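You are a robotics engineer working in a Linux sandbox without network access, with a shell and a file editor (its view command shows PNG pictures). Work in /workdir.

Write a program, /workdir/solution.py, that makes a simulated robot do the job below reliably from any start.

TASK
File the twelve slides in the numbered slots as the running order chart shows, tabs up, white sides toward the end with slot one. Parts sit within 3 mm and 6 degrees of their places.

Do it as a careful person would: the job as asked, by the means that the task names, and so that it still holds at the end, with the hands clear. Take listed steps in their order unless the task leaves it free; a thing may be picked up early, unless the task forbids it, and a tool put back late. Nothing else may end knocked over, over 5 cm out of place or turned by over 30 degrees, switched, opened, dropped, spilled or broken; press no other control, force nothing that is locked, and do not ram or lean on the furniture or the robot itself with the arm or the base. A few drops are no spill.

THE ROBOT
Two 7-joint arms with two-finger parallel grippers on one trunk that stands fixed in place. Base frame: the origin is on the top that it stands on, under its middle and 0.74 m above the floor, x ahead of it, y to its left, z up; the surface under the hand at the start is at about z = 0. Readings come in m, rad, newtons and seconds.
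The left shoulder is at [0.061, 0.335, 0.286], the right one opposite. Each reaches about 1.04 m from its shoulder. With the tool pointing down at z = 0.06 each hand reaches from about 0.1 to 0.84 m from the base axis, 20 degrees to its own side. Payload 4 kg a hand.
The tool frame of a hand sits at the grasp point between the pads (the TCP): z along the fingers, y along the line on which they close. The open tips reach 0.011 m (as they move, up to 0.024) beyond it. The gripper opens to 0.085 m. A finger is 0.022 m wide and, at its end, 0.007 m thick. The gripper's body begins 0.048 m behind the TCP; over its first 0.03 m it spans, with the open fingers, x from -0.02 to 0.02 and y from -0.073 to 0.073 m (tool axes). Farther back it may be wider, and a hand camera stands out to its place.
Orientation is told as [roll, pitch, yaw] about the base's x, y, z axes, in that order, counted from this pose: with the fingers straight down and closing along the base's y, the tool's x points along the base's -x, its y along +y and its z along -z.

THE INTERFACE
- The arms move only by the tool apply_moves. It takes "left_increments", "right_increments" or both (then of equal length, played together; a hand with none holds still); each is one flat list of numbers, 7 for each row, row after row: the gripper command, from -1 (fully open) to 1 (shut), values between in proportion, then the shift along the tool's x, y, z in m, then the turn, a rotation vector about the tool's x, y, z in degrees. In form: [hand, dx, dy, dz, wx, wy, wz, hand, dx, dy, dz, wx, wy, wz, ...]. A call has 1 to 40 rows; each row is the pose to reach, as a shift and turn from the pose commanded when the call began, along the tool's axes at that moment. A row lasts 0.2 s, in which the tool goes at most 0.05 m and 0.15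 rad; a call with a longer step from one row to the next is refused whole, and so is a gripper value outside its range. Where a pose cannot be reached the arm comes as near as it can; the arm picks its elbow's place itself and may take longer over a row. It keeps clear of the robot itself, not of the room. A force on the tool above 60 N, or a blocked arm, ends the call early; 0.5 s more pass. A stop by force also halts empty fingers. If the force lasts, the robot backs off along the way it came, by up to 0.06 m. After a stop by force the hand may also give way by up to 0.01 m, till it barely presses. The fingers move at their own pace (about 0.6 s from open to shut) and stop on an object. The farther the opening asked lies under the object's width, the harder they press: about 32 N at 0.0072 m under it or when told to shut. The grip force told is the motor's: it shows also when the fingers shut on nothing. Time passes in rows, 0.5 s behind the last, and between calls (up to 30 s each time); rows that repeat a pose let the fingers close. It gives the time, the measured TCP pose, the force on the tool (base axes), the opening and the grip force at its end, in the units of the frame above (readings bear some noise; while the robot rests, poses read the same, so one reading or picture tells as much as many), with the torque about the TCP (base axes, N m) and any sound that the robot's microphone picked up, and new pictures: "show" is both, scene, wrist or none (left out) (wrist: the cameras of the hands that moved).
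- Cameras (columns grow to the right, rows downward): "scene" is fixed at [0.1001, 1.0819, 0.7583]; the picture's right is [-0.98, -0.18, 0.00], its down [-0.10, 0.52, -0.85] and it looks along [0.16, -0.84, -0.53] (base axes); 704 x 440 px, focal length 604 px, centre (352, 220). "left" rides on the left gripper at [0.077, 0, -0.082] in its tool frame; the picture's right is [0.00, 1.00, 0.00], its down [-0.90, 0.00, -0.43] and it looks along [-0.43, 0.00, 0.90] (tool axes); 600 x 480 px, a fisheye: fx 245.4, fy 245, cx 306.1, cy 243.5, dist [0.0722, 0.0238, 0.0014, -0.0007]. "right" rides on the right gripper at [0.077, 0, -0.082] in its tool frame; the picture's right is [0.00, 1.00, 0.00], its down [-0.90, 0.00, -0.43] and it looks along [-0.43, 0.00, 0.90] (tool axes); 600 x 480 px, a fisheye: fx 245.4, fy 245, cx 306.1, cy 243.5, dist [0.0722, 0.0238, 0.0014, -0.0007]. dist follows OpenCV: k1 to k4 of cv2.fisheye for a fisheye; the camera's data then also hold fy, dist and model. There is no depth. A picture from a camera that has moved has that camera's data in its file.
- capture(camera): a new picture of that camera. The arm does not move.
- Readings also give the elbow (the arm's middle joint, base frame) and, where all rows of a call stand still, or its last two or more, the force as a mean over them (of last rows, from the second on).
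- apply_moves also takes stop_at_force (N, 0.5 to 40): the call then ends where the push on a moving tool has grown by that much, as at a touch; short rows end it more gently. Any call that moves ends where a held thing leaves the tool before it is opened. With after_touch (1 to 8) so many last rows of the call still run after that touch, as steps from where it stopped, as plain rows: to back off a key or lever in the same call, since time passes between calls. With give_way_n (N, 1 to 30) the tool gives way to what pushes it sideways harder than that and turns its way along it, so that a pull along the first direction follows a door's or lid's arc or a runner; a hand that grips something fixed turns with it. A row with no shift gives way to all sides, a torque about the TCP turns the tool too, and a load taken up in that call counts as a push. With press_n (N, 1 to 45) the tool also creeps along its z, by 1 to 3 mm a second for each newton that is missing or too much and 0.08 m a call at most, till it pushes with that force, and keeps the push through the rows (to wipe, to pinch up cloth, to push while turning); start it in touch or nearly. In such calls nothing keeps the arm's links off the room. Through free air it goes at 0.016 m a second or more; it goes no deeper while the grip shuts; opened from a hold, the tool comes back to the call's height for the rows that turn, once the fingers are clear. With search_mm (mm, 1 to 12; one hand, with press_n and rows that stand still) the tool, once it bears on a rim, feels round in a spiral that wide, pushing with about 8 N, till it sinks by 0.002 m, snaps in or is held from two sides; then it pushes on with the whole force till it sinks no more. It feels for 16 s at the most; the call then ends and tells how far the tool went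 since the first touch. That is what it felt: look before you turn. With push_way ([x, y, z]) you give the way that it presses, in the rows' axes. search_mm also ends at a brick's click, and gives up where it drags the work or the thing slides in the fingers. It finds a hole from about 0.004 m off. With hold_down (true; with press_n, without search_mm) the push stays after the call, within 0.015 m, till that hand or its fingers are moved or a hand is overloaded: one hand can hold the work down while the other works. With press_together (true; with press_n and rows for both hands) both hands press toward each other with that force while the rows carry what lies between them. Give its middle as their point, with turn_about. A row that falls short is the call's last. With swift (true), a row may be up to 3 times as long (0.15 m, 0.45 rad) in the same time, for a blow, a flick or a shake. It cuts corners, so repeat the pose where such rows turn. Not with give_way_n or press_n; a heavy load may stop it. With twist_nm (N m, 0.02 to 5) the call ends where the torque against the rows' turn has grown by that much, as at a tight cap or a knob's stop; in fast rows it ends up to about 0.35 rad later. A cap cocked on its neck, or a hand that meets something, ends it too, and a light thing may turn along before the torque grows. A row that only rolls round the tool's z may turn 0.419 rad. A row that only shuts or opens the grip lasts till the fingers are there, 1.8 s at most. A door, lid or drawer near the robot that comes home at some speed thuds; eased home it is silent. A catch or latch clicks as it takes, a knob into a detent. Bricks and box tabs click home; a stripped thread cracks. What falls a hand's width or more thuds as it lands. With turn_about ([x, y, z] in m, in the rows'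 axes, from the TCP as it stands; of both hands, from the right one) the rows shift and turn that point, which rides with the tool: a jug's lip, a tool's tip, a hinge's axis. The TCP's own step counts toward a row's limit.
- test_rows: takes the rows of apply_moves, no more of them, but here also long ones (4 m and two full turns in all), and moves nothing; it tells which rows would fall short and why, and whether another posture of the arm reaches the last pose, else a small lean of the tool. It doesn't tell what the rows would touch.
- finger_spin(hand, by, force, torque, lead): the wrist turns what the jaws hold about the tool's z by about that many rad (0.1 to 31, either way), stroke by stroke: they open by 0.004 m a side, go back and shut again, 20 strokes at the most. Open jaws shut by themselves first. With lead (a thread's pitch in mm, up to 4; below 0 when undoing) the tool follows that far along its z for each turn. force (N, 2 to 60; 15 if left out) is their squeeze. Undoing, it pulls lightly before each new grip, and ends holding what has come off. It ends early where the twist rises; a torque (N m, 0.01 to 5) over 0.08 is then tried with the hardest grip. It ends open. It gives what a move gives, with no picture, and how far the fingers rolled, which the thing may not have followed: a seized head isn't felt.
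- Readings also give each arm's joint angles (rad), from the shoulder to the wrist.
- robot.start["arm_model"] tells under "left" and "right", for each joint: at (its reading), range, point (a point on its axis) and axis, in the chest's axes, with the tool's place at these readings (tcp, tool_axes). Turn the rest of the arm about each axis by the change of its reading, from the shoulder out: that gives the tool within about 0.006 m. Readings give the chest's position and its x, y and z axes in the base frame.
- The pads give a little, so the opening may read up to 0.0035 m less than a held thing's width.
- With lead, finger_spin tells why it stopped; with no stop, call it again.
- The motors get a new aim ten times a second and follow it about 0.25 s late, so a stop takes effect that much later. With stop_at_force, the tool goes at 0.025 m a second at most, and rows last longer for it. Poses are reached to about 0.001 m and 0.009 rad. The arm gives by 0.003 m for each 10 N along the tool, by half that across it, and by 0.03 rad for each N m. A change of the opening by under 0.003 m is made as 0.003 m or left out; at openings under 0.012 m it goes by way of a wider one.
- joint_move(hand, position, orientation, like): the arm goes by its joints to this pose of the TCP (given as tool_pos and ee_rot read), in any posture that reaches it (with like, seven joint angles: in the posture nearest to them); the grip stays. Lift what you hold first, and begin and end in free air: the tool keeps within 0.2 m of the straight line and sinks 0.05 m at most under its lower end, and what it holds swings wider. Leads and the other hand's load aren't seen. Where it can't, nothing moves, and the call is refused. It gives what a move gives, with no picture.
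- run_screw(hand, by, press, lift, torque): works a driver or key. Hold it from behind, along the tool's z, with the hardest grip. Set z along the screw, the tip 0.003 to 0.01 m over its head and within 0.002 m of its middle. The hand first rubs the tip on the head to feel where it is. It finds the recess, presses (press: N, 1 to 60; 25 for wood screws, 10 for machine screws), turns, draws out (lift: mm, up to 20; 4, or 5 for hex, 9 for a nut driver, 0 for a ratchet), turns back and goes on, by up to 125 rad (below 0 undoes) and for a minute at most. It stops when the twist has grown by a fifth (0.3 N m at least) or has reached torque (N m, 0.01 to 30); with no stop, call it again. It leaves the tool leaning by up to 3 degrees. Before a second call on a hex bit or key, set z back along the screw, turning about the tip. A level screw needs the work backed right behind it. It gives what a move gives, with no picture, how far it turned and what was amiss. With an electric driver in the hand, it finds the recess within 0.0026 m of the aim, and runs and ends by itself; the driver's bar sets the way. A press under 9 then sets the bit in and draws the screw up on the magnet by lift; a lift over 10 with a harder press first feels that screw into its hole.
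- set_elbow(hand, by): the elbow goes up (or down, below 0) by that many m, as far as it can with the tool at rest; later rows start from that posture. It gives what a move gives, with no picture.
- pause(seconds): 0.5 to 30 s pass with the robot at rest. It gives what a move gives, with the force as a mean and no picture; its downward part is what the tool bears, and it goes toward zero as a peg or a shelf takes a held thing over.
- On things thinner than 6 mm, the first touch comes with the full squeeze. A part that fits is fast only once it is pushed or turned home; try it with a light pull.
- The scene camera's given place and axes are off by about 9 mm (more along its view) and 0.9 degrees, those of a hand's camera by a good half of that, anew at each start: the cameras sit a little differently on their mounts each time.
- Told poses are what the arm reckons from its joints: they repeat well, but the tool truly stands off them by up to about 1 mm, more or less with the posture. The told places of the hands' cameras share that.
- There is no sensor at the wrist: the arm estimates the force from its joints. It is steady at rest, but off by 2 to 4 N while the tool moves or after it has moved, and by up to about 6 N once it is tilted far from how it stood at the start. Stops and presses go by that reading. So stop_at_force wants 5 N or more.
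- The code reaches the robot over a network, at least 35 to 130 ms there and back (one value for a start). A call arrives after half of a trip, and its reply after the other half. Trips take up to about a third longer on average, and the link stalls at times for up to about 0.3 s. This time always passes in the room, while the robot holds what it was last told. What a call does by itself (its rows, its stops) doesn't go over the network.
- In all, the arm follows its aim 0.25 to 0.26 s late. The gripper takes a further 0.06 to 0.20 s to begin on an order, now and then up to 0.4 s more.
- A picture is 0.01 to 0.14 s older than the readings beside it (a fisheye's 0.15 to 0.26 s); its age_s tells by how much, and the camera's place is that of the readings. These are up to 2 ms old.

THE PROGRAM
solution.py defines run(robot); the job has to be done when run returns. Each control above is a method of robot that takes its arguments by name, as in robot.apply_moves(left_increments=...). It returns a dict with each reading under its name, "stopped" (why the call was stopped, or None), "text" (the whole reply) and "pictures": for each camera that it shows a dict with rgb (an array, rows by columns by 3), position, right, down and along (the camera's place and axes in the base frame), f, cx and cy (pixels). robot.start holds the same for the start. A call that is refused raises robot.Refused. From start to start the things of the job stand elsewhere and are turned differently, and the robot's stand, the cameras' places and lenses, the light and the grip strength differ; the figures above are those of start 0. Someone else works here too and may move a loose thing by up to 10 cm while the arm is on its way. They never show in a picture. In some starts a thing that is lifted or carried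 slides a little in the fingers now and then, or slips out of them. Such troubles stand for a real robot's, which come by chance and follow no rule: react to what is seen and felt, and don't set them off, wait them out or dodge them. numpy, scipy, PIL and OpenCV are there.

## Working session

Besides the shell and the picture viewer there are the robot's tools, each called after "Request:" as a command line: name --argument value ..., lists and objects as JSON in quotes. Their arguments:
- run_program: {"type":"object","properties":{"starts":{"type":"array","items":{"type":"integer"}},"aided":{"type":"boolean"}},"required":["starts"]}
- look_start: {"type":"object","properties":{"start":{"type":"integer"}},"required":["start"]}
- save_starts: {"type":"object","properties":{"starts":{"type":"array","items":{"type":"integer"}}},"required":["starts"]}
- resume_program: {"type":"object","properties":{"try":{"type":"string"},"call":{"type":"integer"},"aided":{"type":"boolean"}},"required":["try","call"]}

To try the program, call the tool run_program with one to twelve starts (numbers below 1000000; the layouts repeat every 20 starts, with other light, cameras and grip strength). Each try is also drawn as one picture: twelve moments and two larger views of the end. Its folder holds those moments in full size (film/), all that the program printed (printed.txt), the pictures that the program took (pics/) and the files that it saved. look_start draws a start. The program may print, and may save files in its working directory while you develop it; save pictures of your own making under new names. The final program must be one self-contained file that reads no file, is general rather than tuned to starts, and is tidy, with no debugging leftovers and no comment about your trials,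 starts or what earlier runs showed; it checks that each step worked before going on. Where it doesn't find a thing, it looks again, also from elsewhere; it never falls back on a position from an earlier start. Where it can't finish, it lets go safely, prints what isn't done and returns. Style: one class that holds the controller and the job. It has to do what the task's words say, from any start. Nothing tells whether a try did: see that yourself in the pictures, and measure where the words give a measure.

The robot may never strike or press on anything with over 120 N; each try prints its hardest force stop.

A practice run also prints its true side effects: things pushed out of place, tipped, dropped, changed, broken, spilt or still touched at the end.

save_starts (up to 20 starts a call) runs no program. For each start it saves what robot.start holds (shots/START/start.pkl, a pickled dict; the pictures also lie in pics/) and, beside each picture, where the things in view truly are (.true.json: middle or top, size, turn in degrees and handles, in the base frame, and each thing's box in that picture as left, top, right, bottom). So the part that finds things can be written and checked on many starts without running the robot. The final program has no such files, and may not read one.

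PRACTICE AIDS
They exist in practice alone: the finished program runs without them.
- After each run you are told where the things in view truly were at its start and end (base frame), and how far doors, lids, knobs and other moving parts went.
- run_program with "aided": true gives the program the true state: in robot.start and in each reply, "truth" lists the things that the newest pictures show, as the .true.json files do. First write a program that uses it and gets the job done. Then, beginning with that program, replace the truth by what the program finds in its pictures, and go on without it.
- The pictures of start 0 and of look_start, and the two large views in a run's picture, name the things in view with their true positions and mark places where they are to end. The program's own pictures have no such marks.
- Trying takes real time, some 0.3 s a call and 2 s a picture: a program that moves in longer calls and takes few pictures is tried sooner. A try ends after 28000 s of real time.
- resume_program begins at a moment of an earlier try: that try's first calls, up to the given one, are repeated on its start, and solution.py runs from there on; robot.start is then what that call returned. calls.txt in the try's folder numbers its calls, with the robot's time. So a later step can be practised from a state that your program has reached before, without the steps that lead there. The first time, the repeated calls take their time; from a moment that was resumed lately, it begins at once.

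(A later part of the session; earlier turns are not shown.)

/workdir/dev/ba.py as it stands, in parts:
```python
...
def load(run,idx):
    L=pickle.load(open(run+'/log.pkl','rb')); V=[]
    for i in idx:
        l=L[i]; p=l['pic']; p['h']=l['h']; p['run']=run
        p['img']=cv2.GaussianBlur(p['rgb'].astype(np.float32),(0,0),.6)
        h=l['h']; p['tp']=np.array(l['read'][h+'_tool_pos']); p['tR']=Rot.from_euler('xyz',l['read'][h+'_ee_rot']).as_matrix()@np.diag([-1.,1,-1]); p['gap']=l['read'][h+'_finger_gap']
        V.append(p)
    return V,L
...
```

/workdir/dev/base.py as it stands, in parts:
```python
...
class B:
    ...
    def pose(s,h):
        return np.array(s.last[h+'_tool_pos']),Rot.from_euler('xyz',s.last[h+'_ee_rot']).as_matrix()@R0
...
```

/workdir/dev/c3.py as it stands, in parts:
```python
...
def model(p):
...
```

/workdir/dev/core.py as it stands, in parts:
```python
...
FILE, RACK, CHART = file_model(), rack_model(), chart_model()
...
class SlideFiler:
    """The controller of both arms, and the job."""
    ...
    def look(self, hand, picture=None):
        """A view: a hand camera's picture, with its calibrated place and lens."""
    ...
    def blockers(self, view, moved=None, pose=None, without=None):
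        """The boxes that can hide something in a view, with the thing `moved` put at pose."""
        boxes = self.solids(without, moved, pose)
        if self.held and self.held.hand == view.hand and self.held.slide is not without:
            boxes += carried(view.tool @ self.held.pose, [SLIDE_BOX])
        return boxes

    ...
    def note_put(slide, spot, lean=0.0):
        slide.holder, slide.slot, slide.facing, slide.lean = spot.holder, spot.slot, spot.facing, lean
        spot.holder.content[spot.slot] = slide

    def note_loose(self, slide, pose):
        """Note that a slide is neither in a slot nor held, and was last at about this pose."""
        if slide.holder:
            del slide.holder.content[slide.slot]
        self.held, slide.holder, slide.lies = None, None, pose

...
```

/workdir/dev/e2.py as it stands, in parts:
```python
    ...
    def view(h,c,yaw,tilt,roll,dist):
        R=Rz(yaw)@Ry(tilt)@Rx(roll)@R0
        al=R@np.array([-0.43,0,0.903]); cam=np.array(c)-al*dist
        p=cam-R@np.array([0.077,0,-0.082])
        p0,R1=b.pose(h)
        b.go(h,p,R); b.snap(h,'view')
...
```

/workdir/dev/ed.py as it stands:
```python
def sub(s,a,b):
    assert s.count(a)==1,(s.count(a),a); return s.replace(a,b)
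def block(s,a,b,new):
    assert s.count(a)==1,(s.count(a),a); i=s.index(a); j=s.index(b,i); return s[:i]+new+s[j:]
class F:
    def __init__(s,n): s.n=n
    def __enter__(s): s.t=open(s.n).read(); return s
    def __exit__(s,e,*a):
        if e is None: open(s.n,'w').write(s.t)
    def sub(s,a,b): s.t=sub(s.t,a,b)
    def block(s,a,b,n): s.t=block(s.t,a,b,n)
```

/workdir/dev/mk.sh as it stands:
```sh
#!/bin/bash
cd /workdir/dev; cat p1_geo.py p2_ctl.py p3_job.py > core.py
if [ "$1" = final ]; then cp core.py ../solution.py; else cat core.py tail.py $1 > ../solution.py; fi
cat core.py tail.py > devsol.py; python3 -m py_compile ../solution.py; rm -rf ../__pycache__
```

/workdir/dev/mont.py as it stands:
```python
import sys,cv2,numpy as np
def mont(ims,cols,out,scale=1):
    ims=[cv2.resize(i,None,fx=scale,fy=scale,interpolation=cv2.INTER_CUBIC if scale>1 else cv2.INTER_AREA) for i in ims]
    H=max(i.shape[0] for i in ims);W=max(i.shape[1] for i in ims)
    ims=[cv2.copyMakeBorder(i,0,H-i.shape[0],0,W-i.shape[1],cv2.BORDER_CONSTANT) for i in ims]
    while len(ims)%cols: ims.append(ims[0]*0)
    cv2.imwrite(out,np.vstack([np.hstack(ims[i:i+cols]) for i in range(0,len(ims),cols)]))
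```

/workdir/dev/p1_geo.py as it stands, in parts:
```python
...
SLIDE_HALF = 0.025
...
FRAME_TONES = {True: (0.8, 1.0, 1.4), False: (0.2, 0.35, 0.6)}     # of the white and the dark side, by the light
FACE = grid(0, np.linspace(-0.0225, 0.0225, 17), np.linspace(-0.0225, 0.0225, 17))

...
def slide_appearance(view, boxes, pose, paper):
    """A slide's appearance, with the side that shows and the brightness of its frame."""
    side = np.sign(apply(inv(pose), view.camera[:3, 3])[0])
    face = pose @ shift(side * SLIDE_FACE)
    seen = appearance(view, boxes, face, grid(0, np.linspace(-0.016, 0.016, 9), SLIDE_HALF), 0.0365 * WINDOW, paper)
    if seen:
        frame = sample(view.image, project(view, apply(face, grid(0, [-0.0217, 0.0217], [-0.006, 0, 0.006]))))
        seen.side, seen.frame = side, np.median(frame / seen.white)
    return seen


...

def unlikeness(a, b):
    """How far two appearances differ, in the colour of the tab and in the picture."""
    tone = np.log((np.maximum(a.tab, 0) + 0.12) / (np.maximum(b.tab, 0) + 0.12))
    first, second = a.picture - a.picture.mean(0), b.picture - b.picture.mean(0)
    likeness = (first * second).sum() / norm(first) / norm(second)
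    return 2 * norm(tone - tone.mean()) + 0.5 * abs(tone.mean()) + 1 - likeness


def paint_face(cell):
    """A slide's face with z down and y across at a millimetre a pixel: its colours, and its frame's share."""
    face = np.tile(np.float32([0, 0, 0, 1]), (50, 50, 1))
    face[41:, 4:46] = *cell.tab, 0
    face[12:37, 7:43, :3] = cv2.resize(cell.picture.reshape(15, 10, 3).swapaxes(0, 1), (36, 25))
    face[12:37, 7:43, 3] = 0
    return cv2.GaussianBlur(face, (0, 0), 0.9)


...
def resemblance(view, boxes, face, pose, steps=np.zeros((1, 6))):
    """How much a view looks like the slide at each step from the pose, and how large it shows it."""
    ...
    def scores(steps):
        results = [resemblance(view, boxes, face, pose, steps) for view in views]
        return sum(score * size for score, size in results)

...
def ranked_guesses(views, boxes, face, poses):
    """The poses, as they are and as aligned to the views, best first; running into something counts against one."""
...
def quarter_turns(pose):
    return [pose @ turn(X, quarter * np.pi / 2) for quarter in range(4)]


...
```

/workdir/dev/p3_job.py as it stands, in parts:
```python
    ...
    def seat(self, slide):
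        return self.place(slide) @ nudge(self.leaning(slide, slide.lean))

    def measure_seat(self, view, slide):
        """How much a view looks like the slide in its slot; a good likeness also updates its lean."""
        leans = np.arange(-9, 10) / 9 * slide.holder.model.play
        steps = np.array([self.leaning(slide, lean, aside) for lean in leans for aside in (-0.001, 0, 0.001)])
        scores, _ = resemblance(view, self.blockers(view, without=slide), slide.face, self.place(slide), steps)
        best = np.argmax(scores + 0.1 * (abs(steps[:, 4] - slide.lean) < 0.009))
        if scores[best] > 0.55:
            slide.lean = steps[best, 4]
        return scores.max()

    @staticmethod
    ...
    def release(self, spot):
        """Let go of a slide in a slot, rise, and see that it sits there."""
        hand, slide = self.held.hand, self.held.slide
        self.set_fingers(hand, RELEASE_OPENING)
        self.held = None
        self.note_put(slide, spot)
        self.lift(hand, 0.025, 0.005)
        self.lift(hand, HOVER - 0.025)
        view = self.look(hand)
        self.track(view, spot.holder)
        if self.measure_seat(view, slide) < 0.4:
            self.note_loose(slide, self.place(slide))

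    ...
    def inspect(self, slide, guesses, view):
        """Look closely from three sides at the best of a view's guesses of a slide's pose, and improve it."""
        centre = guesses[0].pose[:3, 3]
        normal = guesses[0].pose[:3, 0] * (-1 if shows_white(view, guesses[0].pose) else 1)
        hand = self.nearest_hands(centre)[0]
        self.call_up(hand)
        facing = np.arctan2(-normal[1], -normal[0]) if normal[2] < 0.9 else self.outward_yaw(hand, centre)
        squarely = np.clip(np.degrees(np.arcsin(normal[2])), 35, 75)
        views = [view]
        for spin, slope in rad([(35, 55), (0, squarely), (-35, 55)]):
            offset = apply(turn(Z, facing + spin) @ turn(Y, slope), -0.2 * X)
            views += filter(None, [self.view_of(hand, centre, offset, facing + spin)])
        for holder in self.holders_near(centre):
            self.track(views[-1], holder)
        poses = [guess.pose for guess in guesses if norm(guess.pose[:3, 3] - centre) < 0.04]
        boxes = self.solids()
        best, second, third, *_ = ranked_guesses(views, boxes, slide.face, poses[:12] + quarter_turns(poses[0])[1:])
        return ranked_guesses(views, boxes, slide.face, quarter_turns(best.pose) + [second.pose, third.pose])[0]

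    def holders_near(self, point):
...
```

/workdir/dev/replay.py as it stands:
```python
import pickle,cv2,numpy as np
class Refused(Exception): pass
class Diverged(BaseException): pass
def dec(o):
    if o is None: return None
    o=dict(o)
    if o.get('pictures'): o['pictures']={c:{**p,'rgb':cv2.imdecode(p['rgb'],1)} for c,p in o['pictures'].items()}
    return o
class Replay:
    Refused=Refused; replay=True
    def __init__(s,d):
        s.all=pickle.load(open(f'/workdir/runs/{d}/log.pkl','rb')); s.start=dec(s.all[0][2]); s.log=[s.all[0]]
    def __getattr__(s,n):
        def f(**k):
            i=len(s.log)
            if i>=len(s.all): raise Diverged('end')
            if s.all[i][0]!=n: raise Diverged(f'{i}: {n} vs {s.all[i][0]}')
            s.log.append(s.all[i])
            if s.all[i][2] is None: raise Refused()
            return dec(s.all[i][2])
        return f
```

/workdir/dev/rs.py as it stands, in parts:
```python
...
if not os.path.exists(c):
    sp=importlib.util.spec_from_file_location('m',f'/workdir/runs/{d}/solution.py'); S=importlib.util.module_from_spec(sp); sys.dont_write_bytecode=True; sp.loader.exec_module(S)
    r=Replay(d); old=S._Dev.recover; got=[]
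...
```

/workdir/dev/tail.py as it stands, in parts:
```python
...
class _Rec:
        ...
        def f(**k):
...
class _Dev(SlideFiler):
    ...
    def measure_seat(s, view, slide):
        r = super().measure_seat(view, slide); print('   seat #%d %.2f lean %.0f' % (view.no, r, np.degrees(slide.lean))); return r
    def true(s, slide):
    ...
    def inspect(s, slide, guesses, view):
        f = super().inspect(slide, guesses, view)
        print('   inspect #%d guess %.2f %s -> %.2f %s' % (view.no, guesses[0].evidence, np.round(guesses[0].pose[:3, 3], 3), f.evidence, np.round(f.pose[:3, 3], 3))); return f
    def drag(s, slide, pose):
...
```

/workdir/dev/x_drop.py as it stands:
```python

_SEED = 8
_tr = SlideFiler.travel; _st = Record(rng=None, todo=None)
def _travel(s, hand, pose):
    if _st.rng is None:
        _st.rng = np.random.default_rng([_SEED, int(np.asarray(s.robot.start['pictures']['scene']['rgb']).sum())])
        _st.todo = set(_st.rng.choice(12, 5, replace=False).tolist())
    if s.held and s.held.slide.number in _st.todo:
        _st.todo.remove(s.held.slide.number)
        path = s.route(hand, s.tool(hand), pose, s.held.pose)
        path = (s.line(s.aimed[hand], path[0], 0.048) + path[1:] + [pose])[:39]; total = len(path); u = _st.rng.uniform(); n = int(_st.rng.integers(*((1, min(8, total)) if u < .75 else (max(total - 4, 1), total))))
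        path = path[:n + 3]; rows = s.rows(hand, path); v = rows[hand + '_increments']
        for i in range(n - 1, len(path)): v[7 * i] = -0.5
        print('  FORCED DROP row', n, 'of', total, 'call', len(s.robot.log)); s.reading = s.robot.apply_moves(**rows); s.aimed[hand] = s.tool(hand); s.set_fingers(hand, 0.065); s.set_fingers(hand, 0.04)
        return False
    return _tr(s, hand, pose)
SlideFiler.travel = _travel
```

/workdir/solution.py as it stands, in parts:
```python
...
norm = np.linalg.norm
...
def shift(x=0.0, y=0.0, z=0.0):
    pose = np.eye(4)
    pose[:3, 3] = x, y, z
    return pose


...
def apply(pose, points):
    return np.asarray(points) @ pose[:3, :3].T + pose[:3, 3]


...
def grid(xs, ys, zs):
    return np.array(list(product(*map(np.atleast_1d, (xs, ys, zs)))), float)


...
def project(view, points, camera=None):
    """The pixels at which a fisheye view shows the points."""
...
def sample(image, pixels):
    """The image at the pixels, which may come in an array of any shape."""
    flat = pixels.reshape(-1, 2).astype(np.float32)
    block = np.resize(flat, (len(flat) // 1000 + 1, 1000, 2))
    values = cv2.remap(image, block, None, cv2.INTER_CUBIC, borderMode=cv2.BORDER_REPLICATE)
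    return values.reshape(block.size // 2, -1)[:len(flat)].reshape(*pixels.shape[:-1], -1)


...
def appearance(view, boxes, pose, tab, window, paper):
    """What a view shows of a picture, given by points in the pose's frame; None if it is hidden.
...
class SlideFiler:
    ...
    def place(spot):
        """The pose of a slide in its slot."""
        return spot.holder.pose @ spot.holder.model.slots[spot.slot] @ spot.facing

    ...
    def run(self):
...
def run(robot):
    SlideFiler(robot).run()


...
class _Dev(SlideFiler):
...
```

Request:
run_program --starts '[1,2,6,8,11,13]' --aided true

```text
start 1: the program ran to its end; ended at 1193 s after 595 calls; force stops 0; side effects: none; picture: runs/032_start1/film.png
truly, at the start (base frame, m): slide file middle [0.371, 0.091, 0.019], turned 23.0 degrees; lightning slide middle [0.273, -0.202, 0.031], turned -87.0 degrees; rainbow slide middle [0.323, 0.234, 0.031], turned -64.0 degrees; sunset slide middle [0.337, -0.199, 0.055], turned -87.0 degrees; moon slide middle [0.345, 0.336, 0.055], turned -64.0 degrees; lighthouse slide middle [0.252, 0.382, 0.031], turned -64.0 degrees; mountain slide middle [0.333, -0.117, 0.055], turned -87.0 degrees; oak slide middle [0.38, 0.262, 0.055], turned -64.0 degrees; sailboat slide middle [0.341, -0.281, 0.055], turned -87.0 degrees; dunes slide middle [0.287, 0.308, 0.031], turned -64.0 degrees; barn slide middle [0.269, -0.12, 0.031], turned -87.0 degrees; bridge slide middle [0.309, 0.41, 0.055], turned -64.0 degrees; sunflower slide middle [0.277, -0.284, 0.031], turned -87.0 degrees; running order chart middle [0.625, -0.066, 0.133], turned -90.0 degrees; viewing rack middle [0.305, -0.2, 0.02], turned -87.0 degrees; pen pot middle [0.69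, -0.45, 0.049], turned -90.0 degrees
truly, at the end (base frame, m): slide file middle [0.371, 0.091, 0.019], turned 23.0 degrees; lightning slide middle [0.305, 0.074, 0.031], turned -67.0 degrees; rainbow slide middle [0.313, 0.077, 0.031], turned -66.0 degrees; sunset slide middle [0.321, 0.081, 0.031], turned -67.0 degrees; moon slide middle [0.33, 0.084, 0.031], turned -67.0 degrees; lighthouse slide middle [0.338, 0.088, 0.031], turned -67.0 degrees; mountain slide middle [0.346, 0.092, 0.031], turned -67.0 degrees; oak slide middle [0.354, 0.095, 0.031], turned -67.0 degrees; sailboat slide middle [0.363, 0.099, 0.031], turned -67.0 degrees; dunes slide middle [0.371, 0.102, 0.031], turned -67.0 degrees; barn slide middle [0.379, 0.106, 0.031], turned -67.0 degrees; bridge slide middle [0.387, 0.11, 0.031], turned -67.0 degrees; sunflower slide middle [0.396, 0.113, 0.031], turned -67.0 degrees; viewing rack middle [0.316, 0.322, 0.02], turned -64.0 degrees

start 2: the program ran to its end; ended at 1473 s after 706 calls; force stops 0; side effects: none; picture: runs/032_start2/film.png
truly, at the start (base frame, m): slide file middle [0.163, 0.189, 0.019], turned 22.0 degrees; lightning slide middle [0.35, -0.111, 0.031], turned -121.0 degrees; rainbow slide middle [0.354, 0.299, 0.031], turned -102.0 degrees; sunset slide middle [0.405, -0.144, 0.055], turned -121.0 degrees; moon slide middle [0.433, 0.366, 0.055], turned -102.0 degrees; lighthouse slide middle [0.388, 0.46, 0.031], turned -102.0 degrees; mountain slide middle [0.447, -0.074, 0.055], turned -121.0 degrees; oak slide middle [0.416, 0.286, 0.055], turned -102.0 degrees; sailboat slide middle [0.363, -0.215, 0.055], turned -121.0 degrees; dunes slide middle [0.371, 0.379, 0.031],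 turned -102.0 degrees; barn slide middle [0.393, -0.041, 0.031], turned -121.0 degrees; bridge slide middle [0.451, 0.446, 0.055], turned -102.0 degrees; sunflower slide middle [0.308, -0.181, 0.031], turned -121.0 degrees; viewing rack middle [0.378, -0.128, 0.02], turned -121.0 degrees; viewing rack middle [0.402, 0.373, 0.02], turned -102.0 degrees; running order chart middle [0.6, 0.084, 0.133], turned -90.0 degrees
truly, at the end (base frame, m): slide file middle [0.163, 0.188, 0.019], turned 22.0 degrees; lightning slide middle [0.097, 0.174, 0.031], turned -69.0 degrees; rainbow slide middle [0.105, 0.177, 0.031], turned -68.0 degrees; sunset slide middle [0.113, 0.18, 0.031], turned -68.0 degrees; moon slide middle [0.122, 0.183, 0.031], turned -68.0 degrees; lighthouse slide middle [0.13, 0.187, 0.031], turned -68.0 degrees; mountain slide middle [0.139, 0.19, 0.031], turned -68.0 degrees; oak slide middle [0.147, 0.193, 0.031], turned -68.0 degrees; sailboat slide middle [0.155, 0.197, 0.031], turned -68.0 degrees; dunes slide middle [0.164, 0.2, 0.031], turned -68.0 degrees; barn slide middle [0.171, 0.204, 0.031], turned -68.0 degrees; bridge slide middle [0.18, 0.207, 0.031], turned -68.0 degrees; sunflower slide middle [0.189, 0.21, 0.031], turned -68.0 degrees; viewing rack middle [0.402, 0.373, 0.02], turned -102.0 degrees

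start 6: the program ran to its end; ended at 1370 s after 724 calls; force stops 0; side effects: none; picture: runs/032_start6/film.png
truly, at the start (base frame, m): slide file middle [0.145, 0.055, 0.019], turned 104.0 degrees; lightning slide middle [0.295, -0.223, 0.031], turned -86.0 degrees; rainbow slide middle [0.364, 0.172, 0.031], turned -96.0 degrees; sunset slide middle [0.358, -0.218, 0.055], turned -86.0 degrees; moon slide middle [0.436, 0.247, 0.055], turned -96.0 degrees; lighthouse slide middle [0.381, 0.335, 0.031], turned -96.0 degrees; mountain slide middle [0.352, -0.137, 0.055], turned -86.0 degrees; oak slide middle [0.428, 0.165, 0.055], turned -96.0 degrees; sailboat slide middle [0.364, -0.3, 0.055], turned -86.0 degrees; dunes slide middle [0.373, 0.253, 0.031], turned -96.0 degrees; barn slide middle [0.289, -0.141, 0.031], turned -86.0 degrees; bridge slide middle [0.445, 0.328, 0.055], turned -96.0 degrees; sunflower slide middle [0.301, -0.305, 0.031], turned -86.0 degrees; viewing rack middle [0.405, 0.25, 0.02], turned -96.0 degrees; viewing rack middle [0.326, -0.221, 0.02], turned -86.0 degrees; running order chart middle [0.598, -0.053, 0.133], turned -87.0 degrees
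truly, at the end (base frame, m): slide file middle [0.145, 0.055, 0.019], turned 104.0 degrees; lightning slide middle [0.151, -0.013, 0.031], turned 14.0 degrees; rainbow slide middle [0.149, -0.005, 0.031], turned 15.0 degrees; sunset slide middle [0.147, 0.005, 0.031], turned 14.0 degrees; moon slide middle [0.144, 0.012, 0.031], turned 14.0 degrees; lighthouse slide middle [0.142, 0.021, 0.031], turned 14.0 degrees; mountain slide middle [0.14, 0.03, 0.031], turned 14.0 degrees; oak slide middle [0.138, 0.039, 0.031], turned 15.0 degrees; sailboat slide middle [0.136, 0.048, 0.031], turned 15.0 degrees; dunes slide middle [0.133, 0.057, 0.031], turned 14.0 degrees; barn slide middle [0.131, 0.065, 0.031], turned 15.0 degrees; bridge slide middle [0.129, 0.074, 0.031], turned 14.0 degrees; sunflower slide middle [0.127, 0.083, 0.031], turned 15.0 degrees

start 8: the program ran to its end; ended at 1896 s after 875 calls; force stops 0; side effects: none; picture: runs/032_start8/film.png
truly, at the start (base frame, m): slide file middle [0.064, 0.151, 0.019], turned 81.0 degrees; lightning slide middle [0.13, -0.119, 0.031], turned -82.0 degrees; rainbow slide middle [0.277, 0.157, 0.031], turned -110.0 degrees; sunset slide middle [0.194, -0.11, 0.055], turned -82.0 degrees; moon slide middle [0.365, 0.213, 0.055], turned -110.0 degrees; lighthouse slide middle [0.332, 0.311, 0.031], turned -110.0 degrees; mountain slide middle [0.182, -0.029, 0.055], turned -82.0 degrees; oak slide middle [0.337, 0.135, 0.055], turned -110.0 degrees; sailboat slide middle [0.205, -0.191, 0.055], turned -82.0 degrees; dunes slide middle [0.304, 0.234, 0.031], turned -110.0 degrees; barn slide middle [0.118, -0.038, 0.031], turned -82.0 degrees; bridge slide middle [0.392,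 0.29, 0.055], turned -110.0 degrees; sunflower slide middle [0.142, -0.2, 0.031], turned -82.0 degrees; running order chart middle [0.564, 0.074, 0.133], turned -94.0 degrees; magnifying glass middle [0.57, 0.49, 0.009], turned -70.0 degrees; viewing rack middle [0.335, 0.223, 0.02], turned -110.0 degrees
truly, at the end (base frame, m): slide file middle [0.064, 0.151, 0.019], turned 81.0 degrees; lightning slide middle [0.042, 0.086, 0.031], turned -9.0 degrees; rainbow slide middle [0.044, 0.095, 0.031], turned -9.0 degrees; sunset slide middle [0.046, 0.103, 0.031], turned -9.0 degrees; moon slide middle [0.047, 0.112, 0.031], turned -9.0 degrees; lighthouse slide middle [0.049, 0.122, 0.031], turned -9.0 degrees; mountain slide middle [0.049, 0.13, 0.031], turned -9.0 degrees; oak slide middle [0.051, 0.14, 0.031], turned -9.0 degrees; sailboat slide middle [0.052, 0.148, 0.031], turned -9.0 degrees; dunes slide middle [0.054, 0.157, 0.031], turned -9.0 degrees; barn slide middle [0.055, 0.166, 0.031], turned -9.0 degrees; bridge slide middle [0.056, 0.175, 0.031], turned -9.0 degrees; sunflower slide middle [0.059, 0.184, 0.031], turned -9.0 degrees

start 11: the program ran to its end; ended at 1207 s after 633 calls; force stops 0; side effects: none; picture: runs/032_start11/film.png
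truly, at the start (base frame, m): slide file middle [0.206, -0.095, 0.019], turned -30.0 degrees; lightning slide middle [0.317, -0.307, 0.031], turned -114.0 degrees; rainbow slide middle [0.284, 0.078, 0.031], turned -61.0 degrees; sunset slide middle [0.376, -0.333, 0.055], turned -114.0 degrees; moon slide middle [0.3, 0.181, 0.055], turned -61.0 degrees; lighthouse slide middle [0.205, 0.222, 0.031], turned -61.0 degrees; mountain slide middle [0.408, -0.258, 0.055], turned -114.0 degrees; oak slide middle [0.34, 0.109, 0.055], turned -61.0 degrees; sailboat slide middle [0.343, -0.408, 0.055], turned -114.0 degrees; dunes slide middle [0.244, 0.15, 0.031], turned -61.0 degrees; barn slide middle [0.35, -0.232, 0.031], turned -114.0 degrees; bridge slide middle [0.261, 0.253, 0.055], turned -61.0 degrees; sunflower slide middle [0.284, -0.383, 0.031], turned -114.0 degrees; running order chart middle [0.567, -0.037, 0.133], turned -87.0 degrees; pen pot middle [0.59, -0.55, 0.049], turned -90.0 degrees; viewing rack middle [0.346, -0.32, 0.02], turned -114.0 degrees
truly, at the end (base frame, m): slide file middle [0.206, -0.095, 0.019], turned -30.0 degrees; lightning slide middle [0.153, -0.052, 0.031], turned -119.0 degrees; rainbow slide middle [0.161, -0.056, 0.031], turned -120.0 degrees; sunset slide middle [0.168, -0.061, 0.031], turned -119.0 degrees; moon slide middle [0.176, -0.065, 0.031], turned -120.0 degrees; lighthouse slide middle [0.184, -0.07, 0.031], turned -120.0 degrees; mountain slide middle [0.192, -0.074, 0.031], turned -120.0 degrees; oak slide middle [0.2, -0.079, 0.031], turned -119.0 degrees; sailboat slide middle [0.208, -0.083, 0.031], turned -120.0 degrees; dunes slide middle [0.216, -0.088, 0.031], turned -120.0 degrees; barn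 slide middle [0.223, -0.092, 0.031], turned -120.0 degrees; bridge slide middle [0.231, -0.097, 0.031], turned -120.0 degrees; sunflower slide middle [0.239, -0.101, 0.031], turned -119.0 degrees; pen pot middle [0.59, -0.55, 0.049], turned -90.0 degrees

start 13: the program ran to its end; ended at 1253 s after 614 calls; force stops 0; side effects: none; picture: runs/032_start13/film.png
truly, at the start (base frame, m): slide file middle [0.232, 0.003, 0.019], turned 99.0 degrees; lightning slide middle [0.247, -0.318, 0.031], turned -118.0 degrees; rainbow slide middle [0.324, 0.215, 0.031], turned -97.0 degrees; sunset slide middle [0.304, -0.348, 0.055], turned -118.0 degrees; moon slide middle [0.398, 0.289, 0.055], turned -97.0 degrees; lighthouse slide middle [0.344, 0.378, 0.031], turned -97.0 degrees; mountain slide middle [0.342, -0.275, 0.055], turned -118.0 degrees; oak slide middle [0.388, 0.208, 0.055], turned -97.0 degrees; sailboat slide middle [0.265, -0.42, 0.055], turned -118.0 degrees; dunes slide middle [0.334, 0.297, 0.031], turned -97.0 degrees; barn slide middle [0.286, -0.245, 0.031], turned -118.0 degrees; bridge slide middle [0.407, 0.371, 0.055], turned -97.0 degrees; sunflower slide middle [0.209, -0.39, 0.031], turned -118.0 degrees; running order chart middle [0.622, -0.014, 0.133], turned -87.0 degrees; viewing rack middle [0.276, -0.333, 0.02], turned -118.0 degrees; pen pot middle [0.69, -0.5, 0.049], turned -90.0 degrees
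truly, at the end (base frame, m): slide file middle [0.232, 0.002, 0.019], turned 99.0 degrees; lightning slide middle [0.231, -0.066, 0.031], turned 9.0 degrees; rainbow slide middle [0.23, -0.057, 0.031], turned 9.0 degrees; sunset slide middle [0.229, -0.048, 0.031], turned 9.0 degrees; moon slide middle [0.227, -0.039, 0.031], turned 9.0 degrees; lighthouse slide middle [0.225, -0.03, 0.031], turned 9.0 degrees; mountain slide middle [0.224, -0.022, 0.031], turned 9.0 degrees; oak slide middle [0.223, -0.013, 0.031], turned 9.0 degrees; sailboat slide middle [0.222, -0.004, 0.031], turned 9.0 degrees; dunes slide middle [0.221, 0.006, 0.031], turned 9.0 degrees; barn slide middle [0.218, 0.014, 0.031], turned 9.0 degrees; bridge slide middle [0.217, 0.023, 0.031], turned 9.0 degrees; sunflower slide middle [0.216, 0.032, 0.031], turned 9.0 degrees; viewing rack middle [0.275, -0.333, 0.02], turned -118.0 degrees
```

```bash
cd /workdir/dev; ./ev.sh 032 | grep -v "FORCED DROP row [0-9]* of [0-9]* call [0-9]*$\|err [012]$\|-> [01]\.[0-9]* \[" | cut -c1-140; grep -c "FORCED" ../runs/032*/printed.txt; grep -c "slipped out" ../runs/032*/printed.txt
```

```text
== 032_start1
  All twelve slides are filed.
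== 032_start11
[424]  PICK call 422 right tool tilt 35 held False 
  All twelve slides are filed.
== 032_start13
  hold #419 ok 1 sh 0.38 best 0.57 d [-1.5 0.5 -6.1] [-0.2 -2.7 0.2]
  All twelve slides are filed.
== 032_start2
[86]  DRAG call 79 True to [-0.001 0.208 0.002]
  seat #247 0.27 lean 0
  seat #270 0.44 lean 1
  [645] stop: held thing row 6
  All twelve slides are filed.
== 032_start6
  [54] stop: held thing row 4
  hold #231 ok 1 sh 0.90 best 0.89 d [-0. -0.2 -8. ] [-0.3 0.3 0.2]
[423][428][433]  hold #477 ok 1 sh 0.95 best 0.87 d [0.5 0.5 -9.6] [-0.3 -0.4 -0.1]
  All twelve slides are filed.
== 032_start8
  hold #61 ok 1 sh 0.39 best 0.49 d [0.7 1. -0. ] [-0.2 0.5 -0.2]
  [294] stop: held thing row 4
  PINCH call 553 right tool tilt 19 held True 
[766]  seat #775 0.00 lean 0
  FAIL 12 slide 12 could not be found call 875 true [0.059, 0.184, 0.031] yaw -9.0 tilt 0
  The job is not done: slide 12 could not be found. Slides not filed: [12].
../runs/032_start1/printed.txt:5
../runs/032_start11/printed.txt:5
../runs/032_start13/printed.txt:5
../runs/032_start2/printed.txt:5
../runs/032_start6/printed.txt:5
../runs/032_start8/printed.txt:5
../runs/032_start1/printed.txt:5
../runs/032_start11/printed.txt:5
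../runs/032_start13/printed.txt:5
../runs/032_start2/printed.txt:6
../runs/032_start6/printed.txt:6
../runs/032_start8/printed.txt:5
```

```bash
cd /workdir/dev; export OMP_NUM_THREADS=1 OPENBLAS_NUM_THREADS=1; sed -n '/^SLIDE 12 /,$p' ../runs/032_start8/printed.txt | cut -c1-150 | head -40; python3 - <<P
import pickle
L=pickle.load(open('/workdir/runs/032_start8/log.pkl','rb'))
print([(i,k['camera'][0]) for i,(n,k,o) in enumerate(L) if n=='capture' and i>770])
P
```

```text
SLIDE 12 call 749 left white lean 28 t 1472
   fit #750 rack pin 1.00 sh 1.00 n 158 d [-1.8 -1.  -0.1] [ 0.  -0.1 -0.1]
   seat #750 0.89 lean -8
   hold #758 ok 1 sh 0.96 best 0.93 d [ 0.6 -0.2 -0.5] [ 0.1  0.1 -0. ]
  insert file 12  call 760
   hold #761 ok 1 sh 0.98 best 0.92 d [-0.4 -0.   0.6] [-0.1  0.3 -0.1]
   fit #761 file pin 1.00 sh 1.00 n 66 d [-1.   0.5  0.2] [-0.1 -0.  -0.3]
   hold #764 ok 1 sh 0.97 best 0.92 d [ 0.4  0.1 -0.4] [ 0.1 -1.   0.2]
   fit #764 file pin 1.00 sh 1.00 n 58 d [-0.6 -0.1 -0.5] [-0.   0.1 -0. ]
   [766] stop: stopped in row 4 (left hand): the force on the tool changed by as much as was asked; the commanded pose now li
   hold #769 ok 1 sh 0.96 best 0.91 d [ 0.2 -0.   0.1] [-0.1 -0.4  0. ]
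   fit #769 file pin 1.00 sh 1.00 n 69 d [ 0.7 -0.1  0.2] [-0.1 -0.  -0. ]
   fit #775 file pin 1.00 sh 1.00 n 95 d [-0.4  0.2 -0.2] [-0.1 -0.1  0. ]
   seat #775 0.00 lean 0
   inspect #779 guess 1.06 [0.059 0.189 0.041] -> 1.07 [0.059 0.184 0.031]
   inspect #791 guess 1.04 [0.064 0.194 0.04 ] -> 1.00 [0.066 0.225 0.023]
   test: (row 15: the arm would meet the robot's body; short by 0.015 m and 0.105 rad; another posture of the
   test: (row 14: the arm would meet the robot's body; short by 0.008 m and 0.052 rad; another posture of the
   inspect #803 guess 1.15 [0.066 0.224 0.023] -> 1.13 [0.066 0.224 0.024]
   inspect #817 guess 1.03 [0.063 0.203 0.048] -> 0.95 [0.063 0.203 0.048]
   inspect #839 guess 1.09 [0.058 0.184 0.029] -> 1.02 [0.058 0.184 0.029]
   test: (row 8: the arm would meet the robot's body; short by 0.022 m and 0.017 rad; another posture of the 
   test: (row 9: the arm would meet the robot's body; short by 0.019 m and 0.017 rad; no clear posture reache
   test: (row 9: the arm would meet the robot's body; short by 0.013 m and 0.017 rad; another posture of the 
  FAIL 12 slide 12 could not be found call 875 true [0.059, 0.184, 0.031] yaw -9.0 tilt 0 z [0.006, 0.056]
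The job is not done: slide 12 could not be found. Slides not filed: [12].
  cpu 504.3 calls 876
                                                                                                                                                      
[(775, 'l'), (779, 'r'), (782, 'r'), (785, 'r'), (788, 'r'), (791, 'r'), (794, 'r'), (797, 'r'), (800, 'r'), (803, 'r'), (806, 'r'), (811, 'r'), (814, 'r'), (817, 'r'), (820, 'r'), (823, 'r'), (826, 'r'), (829, 'r'), (832, 'r'), (835, 'r'), (839, 'l'), (843, 'r'), (846, 'r'), (849, 'r'), (852, 'r'), (857, 'l'), (862, 'r'), (868, 'r'), (871, 'r'), (874, 'r')]
```

```bash
cd /workdir/dev; export OMP_NUM_THREADS=1; python3 - <<P
import pickle,cv2,numpy as np
from mont import mont
L=pickle.load(open('/workdir/runs/032_start8/log.pkl','rb')); ims=[]
for n in (775,779,782,785,788,839):
    p=list(L[n][2]['pictures'].values())[0]; im=cv2.imdecode(p['rgb'],1)[...,::-1].copy()
    im=cv2.resize(im[60:360,150:450],None,fx=1.6,fy=1.6,interpolation=cv2.INTER_CUBIC); cv2.putText(im,str(n),(5,20),0,.7,(0,255,255),2); ims.append(im)
mont(ims,3,'/tmp/m.png')
P
```

```text
(no output)
```

View /tmp/m.png

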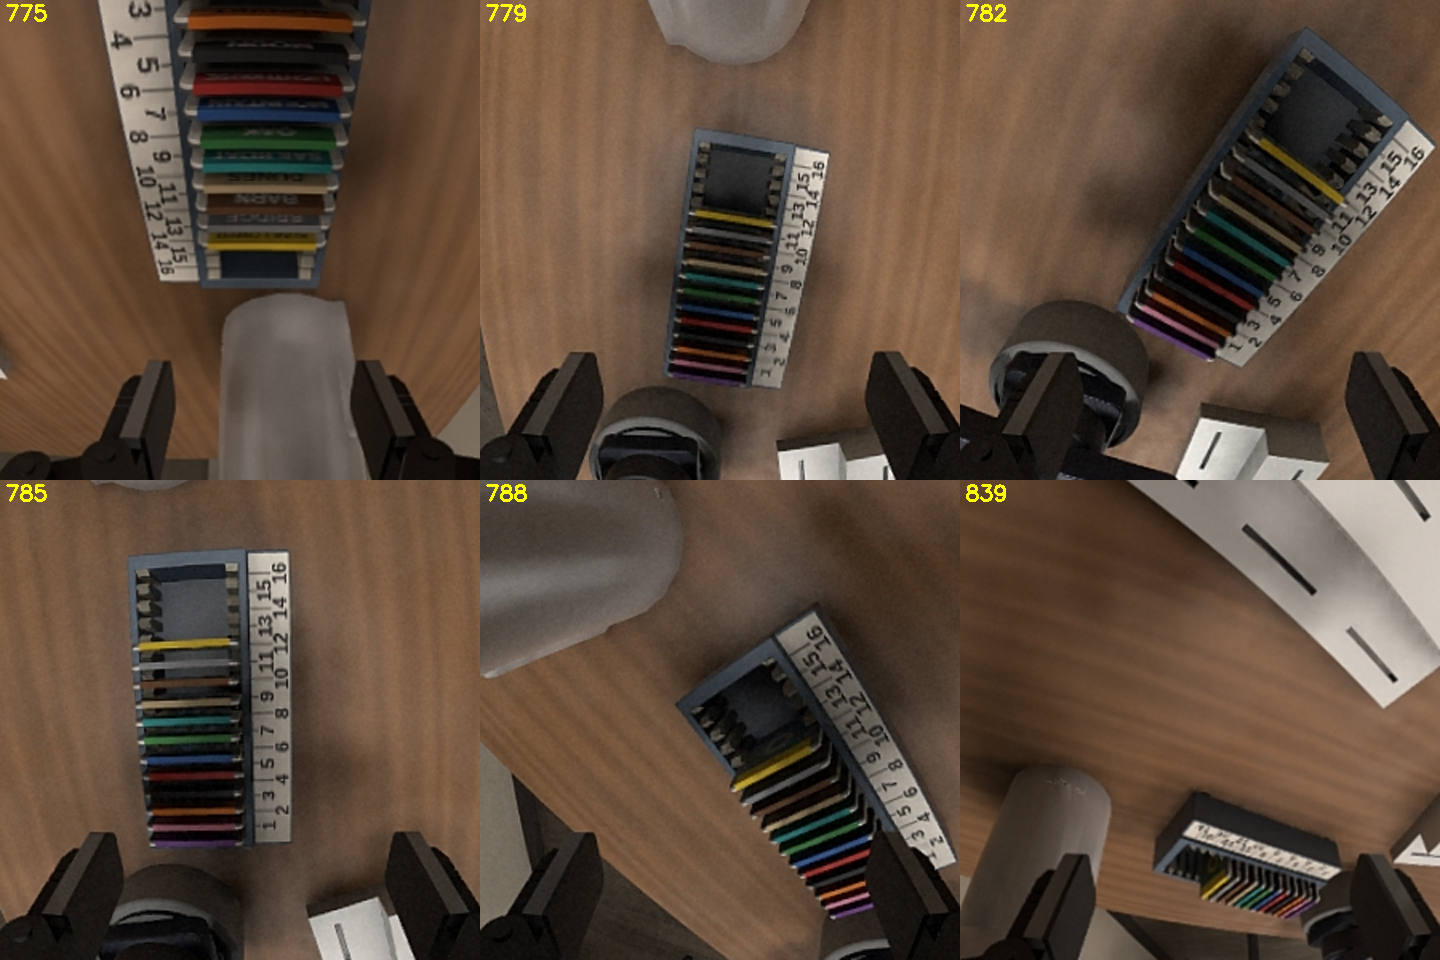

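```bash
cd /workdir/dev; export OMP_NUM_THREADS=1 OPENBLAS_NUM_THREADS=1; cat > tb.py <<'P'
import sys,io,pickle,contextlib,importlib.util,numpy as np
from replay import *
out=[]
for d in sys.argv[2:]:
    sp=importlib.util.spec_from_file_location('m',f'/workdir/runs/{d}/solution.py'); S=importlib.util.module_from_spec(sp); sys.dont_write_bytecode=True; sp.loader.exec_module(S)
    r=Replay(d); old=S._Dev.seated
    def seated(s,view,slide,S=S,old=old,d=d):
        res=old(s,view,slide)
        if slide.holder is s.file:
            def col(pose): return np.median(S.sample(view.image,S.project(view,S.apply(pose,S.grid(0,np.linspace(-.016,.016,9),S.SLIDE_HALF)))),axis=0)/view.white
            p=s.place(slide); nxt=s.slides[(slide.number+1)%12]
            out.append(dict(run=d,k=slide.number,tab=slide.appearance.tab,cell=slide.face[45,25,:3],seen=[col(p@S.shift(x)) for x in(-.001,0,.001)],nexttab=nxt.appearance.tab,nextcell=nxt.face[45,25,:3],empty=[col(p@S.shift(.009+x)) for x in(-.001,0,.001)],score=res.score))
        return res
    S._Dev.seated=seated
    with contextlib.redirect_stdout(io.StringIO()):
        try: S._Dev(r).run()
        except BaseException as e: print(d,repr(e),file=sys.stderr)
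pickle.dump(out,open(sys.argv[1],'wb')); print(len(out))
P
(timeout 570 python3 tb.py cache/tb1.pkl 026_start20{0,1,2,3} & timeout 570 python3 tb.py cache/tb2.pkl 026_start20{4,5,6,7}; wait)
cat > tb2.py <<'P'
import pickle,numpy as np
D=pickle.load(open('cache/tb1.pkl','rb'))+pickle.load(open('cache/tb2.pkl','rb'))
def cost(a,b):
    t=np.log((np.maximum(a,0)+.12)/(np.maximum(b,0)+.12)); return 2*np.linalg.norm(t-t.mean())+.5*abs(t.mean())
for k in range(12):
    pos=[min(cost(c,d['tab']) for c in d['seen']) for d in D if d['k']==k]; neg=[min(cost(c,d['nexttab']) for c in d['empty']) for d in D if d['k']==(k-1)%12]
    print(k+1,'there',np.round(np.sort(pos)[[0,len(pos)//2,-1]],2),'empty',np.round(np.sort(neg)[[0,len(neg)//2,-1]],2))
P
python3 tb2.py
```

```text
52
50
1 there [0.04 0.04 0.15] empty [1.07 1.46 2.16]
2 there [0.02 0.08 0.22] empty [0.83 1.15 1.36]
3 there [0.06 0.12 0.3 ] empty [1.71 2.07 2.24]
4 there [0.02 0.05 0.09] empty [0.24 0.33 0.64]
5 there [0.03 0.14 0.24] empty [1.41 1.72 1.95]
6 there [0.04 0.08 0.15] empty [0.4  1.06 2.21]
7 there [0.07 0.12 0.26] empty [0.87 1.17 1.24]
8 there [0.05 0.15 0.26] empty [0.74 1.08 1.48]
9 there [0.01 0.12 0.19] empty [1.03 1.21 1.28]
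10 there [0.05 0.07 0.12] empty [0.22 0.96 1.36]
11 there [0.03 0.07 0.17] empty [0.27 0.52 0.96]
12 there [0.03 0.17 0.2 ] empty [1.8  2.   2.16]
```

```bash
cd /workdir/dev; export OMP_NUM_THREADS=1 OPENBLAS_NUM_THREADS=1; cat > e_.py <<'P'
from ed import F
with F('p1_geo.py') as f:
    f.sub('''FACE = grid(0, np.linspace(-0.0225''', '''TAB = grid(0, np.linspace(-0.016, 0.016, 9), SLIDE_HALF)
FACE = grid(0, np.linspace(-0.0225''')
    f.sub("face, grid(0, np.linspace(-0.016, 0.016, 9), SLIDE_HALF), 0.0365", "face, TAB, 0.0365")
    f.block("def unlikeness(a, b):", "def paint_face", '''def colour_gap(a, b):
    """How far two colours differ; hue counts more than brightness."""
    tone = np.log((np.maximum(a, 0) + 0.12) / (np.maximum(b, 0) + 0.12))
    return 2 * norm(tone - tone.mean()) + 0.5 * abs(tone.mean())


def unlikeness(a, b):
    """How far two appearances differ, in the colour of the tab and in the picture."""
    first, second = a.picture - a.picture.mean(0), b.picture - b.picture.mean(0)
    return colour_gap(a.tab, b.tab) + 1 - (first * second).sum() / norm(first) / norm(second)


def shows_tab(view, colour, pose):
    """Whether a view shows the colour along the top edge of a slide at the pose."""
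    strips = sample(view.image, project(view, apply(pose, [TAB + x * X for x in (-0.001, 0, 0.001)])))
    return min(colour_gap(np.median(strip, axis=0) / view.white, colour) for strip in strips) < 0.33


''')
with F('p3_job.py') as f:
    f.sub('"""How much a view looks like the slide in its slot; a good likeness also updates its lean."""',
          '"""Whether a view shows the slide in its slot, by its face or else its tab; a good match updates its lean."""')
    f.sub("        scores, _ = resemblance(view, self.blockers(view, without=slide), slide.face, self.place(slide), steps)", "        scores, size = resemblance(view, self.blockers(view, without=slide), slide.face, self.place(slide), steps)")
    f.sub("        return scores.max()\n", "        return scores.max() > 0.4 or size < 0.08 and shows_tab(view, slide.appearance.tab, self.seat(slide))\n")
    f.sub("if self.measure_seat(view, slide) < 0.4:", "if not self.measure_seat(view, slide):")
    f.sub('''        return ranked_guesses(views, boxes, slide.face, quarter_turns(best.pose) + [second.pose, third.pose])[0]
''', '''        best = ranked_guesses(views, boxes, slide.face, quarter_turns(best.pose) + [second.pose, third.pose])[0]
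        best.evidence += 0.2 * np.mean([shows_tab(view, slide.appearance.tab, best.pose) for view in views])
        return best
''')
with F('tail.py') as f:
    f.sub("r = super().measure_seat(view, slide); print('   seat #%d %.2f lean %.0f' % (view.no, r, np.degrees(slide.lean))); return r",
          "r = super().measure_seat(view, slide); sc, sz = resemblance(view, s.blockers(view, without=slide), slide.face, s.seat(slide)); print('   seat #%d %.2f lean %.0f size %.2f ok %d' % (view.no, sc[0], np.degrees(slide.lean), sz, r)); return r")
    f.sub("f.evidence, np.round(f.pose[:3, 3], 3))); return f", "f.evidence, np.round(f.pose[:3, 3], 3)), 'x', np.round(f.pose[:3, 0], 1)); return f")
P
python3 e_.py; ./mk.sh; timeout 575 python3 rs.py 032_start8 780
```

```text
resume 032_start8 call 775 slide 12
```

```bash
cd /workdir/dev; ./mk.sh x_res.py
```

```text
(no output)
```

Request:
resume_program --try "032_start8" --call 775 --aided true

```text
start 8: the program ran to its end; ended at 2609 s after 291 calls; force stops 0; side effects: none; picture: runs/033_start8/film.png
truly, at the start (base frame, m): slide file middle [0.064, 0.151, 0.019], turned 81.0 degrees; lightning slide middle [0.13, -0.119, 0.031], turned -82.0 degrees; rainbow slide middle [0.277, 0.157, 0.031], turned -110.0 degrees; sunset slide middle [0.194, -0.11, 0.055], turned -82.0 degrees; moon slide middle [0.365, 0.213, 0.055], turned -110.0 degrees; lighthouse slide middle [0.332, 0.311, 0.031], turned -110.0 degrees; mountain slide middle [0.182, -0.029, 0.055], turned -82.0 degrees; oak slide middle [0.337, 0.135, 0.055], turned -110.0 degrees; sailboat slide middle [0.205, -0.191, 0.055], turned -82.0 degrees; dunes slide middle [0.304, 0.234, 0.031], turned -110.0 degrees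; barn slide middle [0.118, -0.038, 0.031], turned -82.0 degrees; bridge slide middle [0.392, 0.29, 0.055], turned -110.0 degrees; sunflower slide middle [0.142, -0.2, 0.031], turned -82.0 degrees; running order chart middle [0.564, 0.074, 0.133], turned -94.0 degrees; magnifying glass middle [0.57, 0.49, 0.009], turned -70.0 degrees; viewing rack middle [0.335, 0.223, 0.02], turned -110.0 degrees
truly, at the end (base frame, m): slide file middle [0.064, 0.151, 0.019], turned 81.0 degrees; lightning slide middle [0.042, 0.086, 0.031], turned -9.0 degrees; rainbow slide middle [0.044, 0.095, 0.031], turned -9.0 degrees; sunset slide middle [0.046, 0.103, 0.031], turned -9.0 degrees; moon slide middle [0.047, 0.113, 0.031], turned -9.0 degrees; lighthouse slide middle [0.049, 0.122, 0.031], turned -9.0 degrees; mountain slide middle [0.05, 0.13, 0.031], turned -9.0 degrees; oak slide middle [0.051, 0.14, 0.031], turned -9.0 degrees; sailboat slide middle [0.052, 0.148, 0.031], turned -9.0 degrees; dunes slide middle [0.054, 0.157, 0.031], turned -9.0 degrees; barn slide middle [0.055, 0.166, 0.031], turned -9.0 degrees; bridge slide middle [0.057, 0.175, 0.031], turned -9.0 degrees; sunflower slide middle [0.059, 0.184, 0.031], turned -9.0 degrees; viewing rack middle [0.338, 0.23, 0.02], turned -110.0 degrees; viewing rack middle [0.162, -0.114, 0.02], turned -82.0 degrees
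```

```bash
cd /workdir/runs; grep -v "fit #\|test:" 033_start8/printed.txt | cut -c1-170 | head -20
```

```text
   inspect #4 guess 1.03 [0.06  0.188 0.038] -> 1.06 [0.06  0.19  0.035] x [0.2 0.9 0.3]
   inspect #16 guess 1.21 [0.066 0.224 0.024] -> 1.39 [0.065 0.224 0.025] x [ 0.2  1.  -0.1]
   inspect #30 guess 1.27 [0.065 0.224 0.024] -> 1.30 [0.065 0.224 0.025] x [ 0.1  1.  -0.1]
   inspect #46 guess 1.09 [0.059 0.184 0.031] -> 1.00 [0.059 0.189 0.036] x [0.2 0.9 0.3]
  FOUND call 97 [0.0651 0.2235 0.0253] n [ 0.16  0.98 -0.11] up [-0.01 -0.11 -0.99] true [0.059, 0.184, 0.031] yaw -9.0 tilt 0 z [0.006, 0.056] cpu 220
  PICK call 98 right tool tilt 39 z in slide [0.71 0.   0.71] held False force [1.7, 1.9, 0.5] gap 0.0602
   inspect #109 guess 1.08 [0.067 0.224 0.023] -> 1.31 [0.065 0.223 0.025] x [ 0.1  1.  -0.1]
   inspect #127 guess 1.03 [0.06  0.184 0.031] -> 1.01 [0.06  0.19  0.036] x [0.2 0.9 0.3]
   inspect #139 guess 1.15 [0.059 0.185 0.031] -> 1.29 [0.059 0.185 0.03 ] x [0.2 1.  0. ]
   joint_move left
  FOUND call 189 [0.0653 0.2235 0.0253] n [ 0.14  0.98 -0.11] up [-0.04 -0.11 -0.99] true [0.059, 0.184, 0.031] yaw -9.0 tilt 0 z [0.006, 0.056] cpu 218
  PICK call 190 right tool tilt 39 z in slide [0.71 0.   0.71] held False force [1.4, 0.9, -0.3] gap 0.0602
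   inspect #201 guess 1.18 [0.066 0.224 0.025] -> 1.15 [0.066 0.224 0.025] x [ 0.2  1.  -0.1]
   inspect #216 guess 1.27 [0.066 0.224 0.026] -> 1.05 [0.066 0.224 0.026] x [ 0.1  1.  -0.1]
   inspect #232 guess 1.12 [0.06  0.184 0.031] -> 1.18 [0.06  0.185 0.031] x [0.1 1.  0. ]
   inspect #251 guess 1.12 [0.059 0.184 0.029] -> 1.22 [0.059 0.184 0.029] x [0.1 1.  0. ]
  FOUND call 292 [0.0587 0.1843 0.0292] n [0.14 0.99 0.03] up [-0.02 -0.03  1.  ] true [0.059, 0.184, 0.031] yaw -9.0 tilt 0 z [0.006, 0.056] cpu 201
FILED
                                                                                                                                                                          
```

```bash
cd /workdir/dev; export OMP_NUM_THREADS=1 OPENBLAS_NUM_THREADS=1; cat > g7.py <<'P'
import pickle,cv2,numpy as np
from core import *
n,k,blob=pickle.load(open('cache/rs_032_start8_780.pkl','rb'))
j=SlideFiler.__new__(SlideFiler); vars(j).update(pickle.loads(blob))
for t in j.things: t.model=dict(file=FILE,rack=RACK,chart=CHART)[t.model.name]
L=pickle.load(open('/workdir/runs/032_start8/log.pkl','rb')); p=dict(L[775][2]['pictures']['left']); p['rgb']=cv2.imdecode(p['rgb'],1)
v=j.look('left',p); s=j.slides[k]
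for slot in (11,12,13):
    j.note_put(s,Record(holder=j.file,slot=slot,facing=np.eye(4))); print('slot',slot+1,j.measure_seat(v,s)); j.note_loose(s,np.eye(4))
P
python3 g7.py; sed -i 's/^_SEED = 8/_SEED = 9/' x_drop.py; ./mk.sh x_drop.py
```

```text
slot 12 True
slot 13 False
slot 14 False
```

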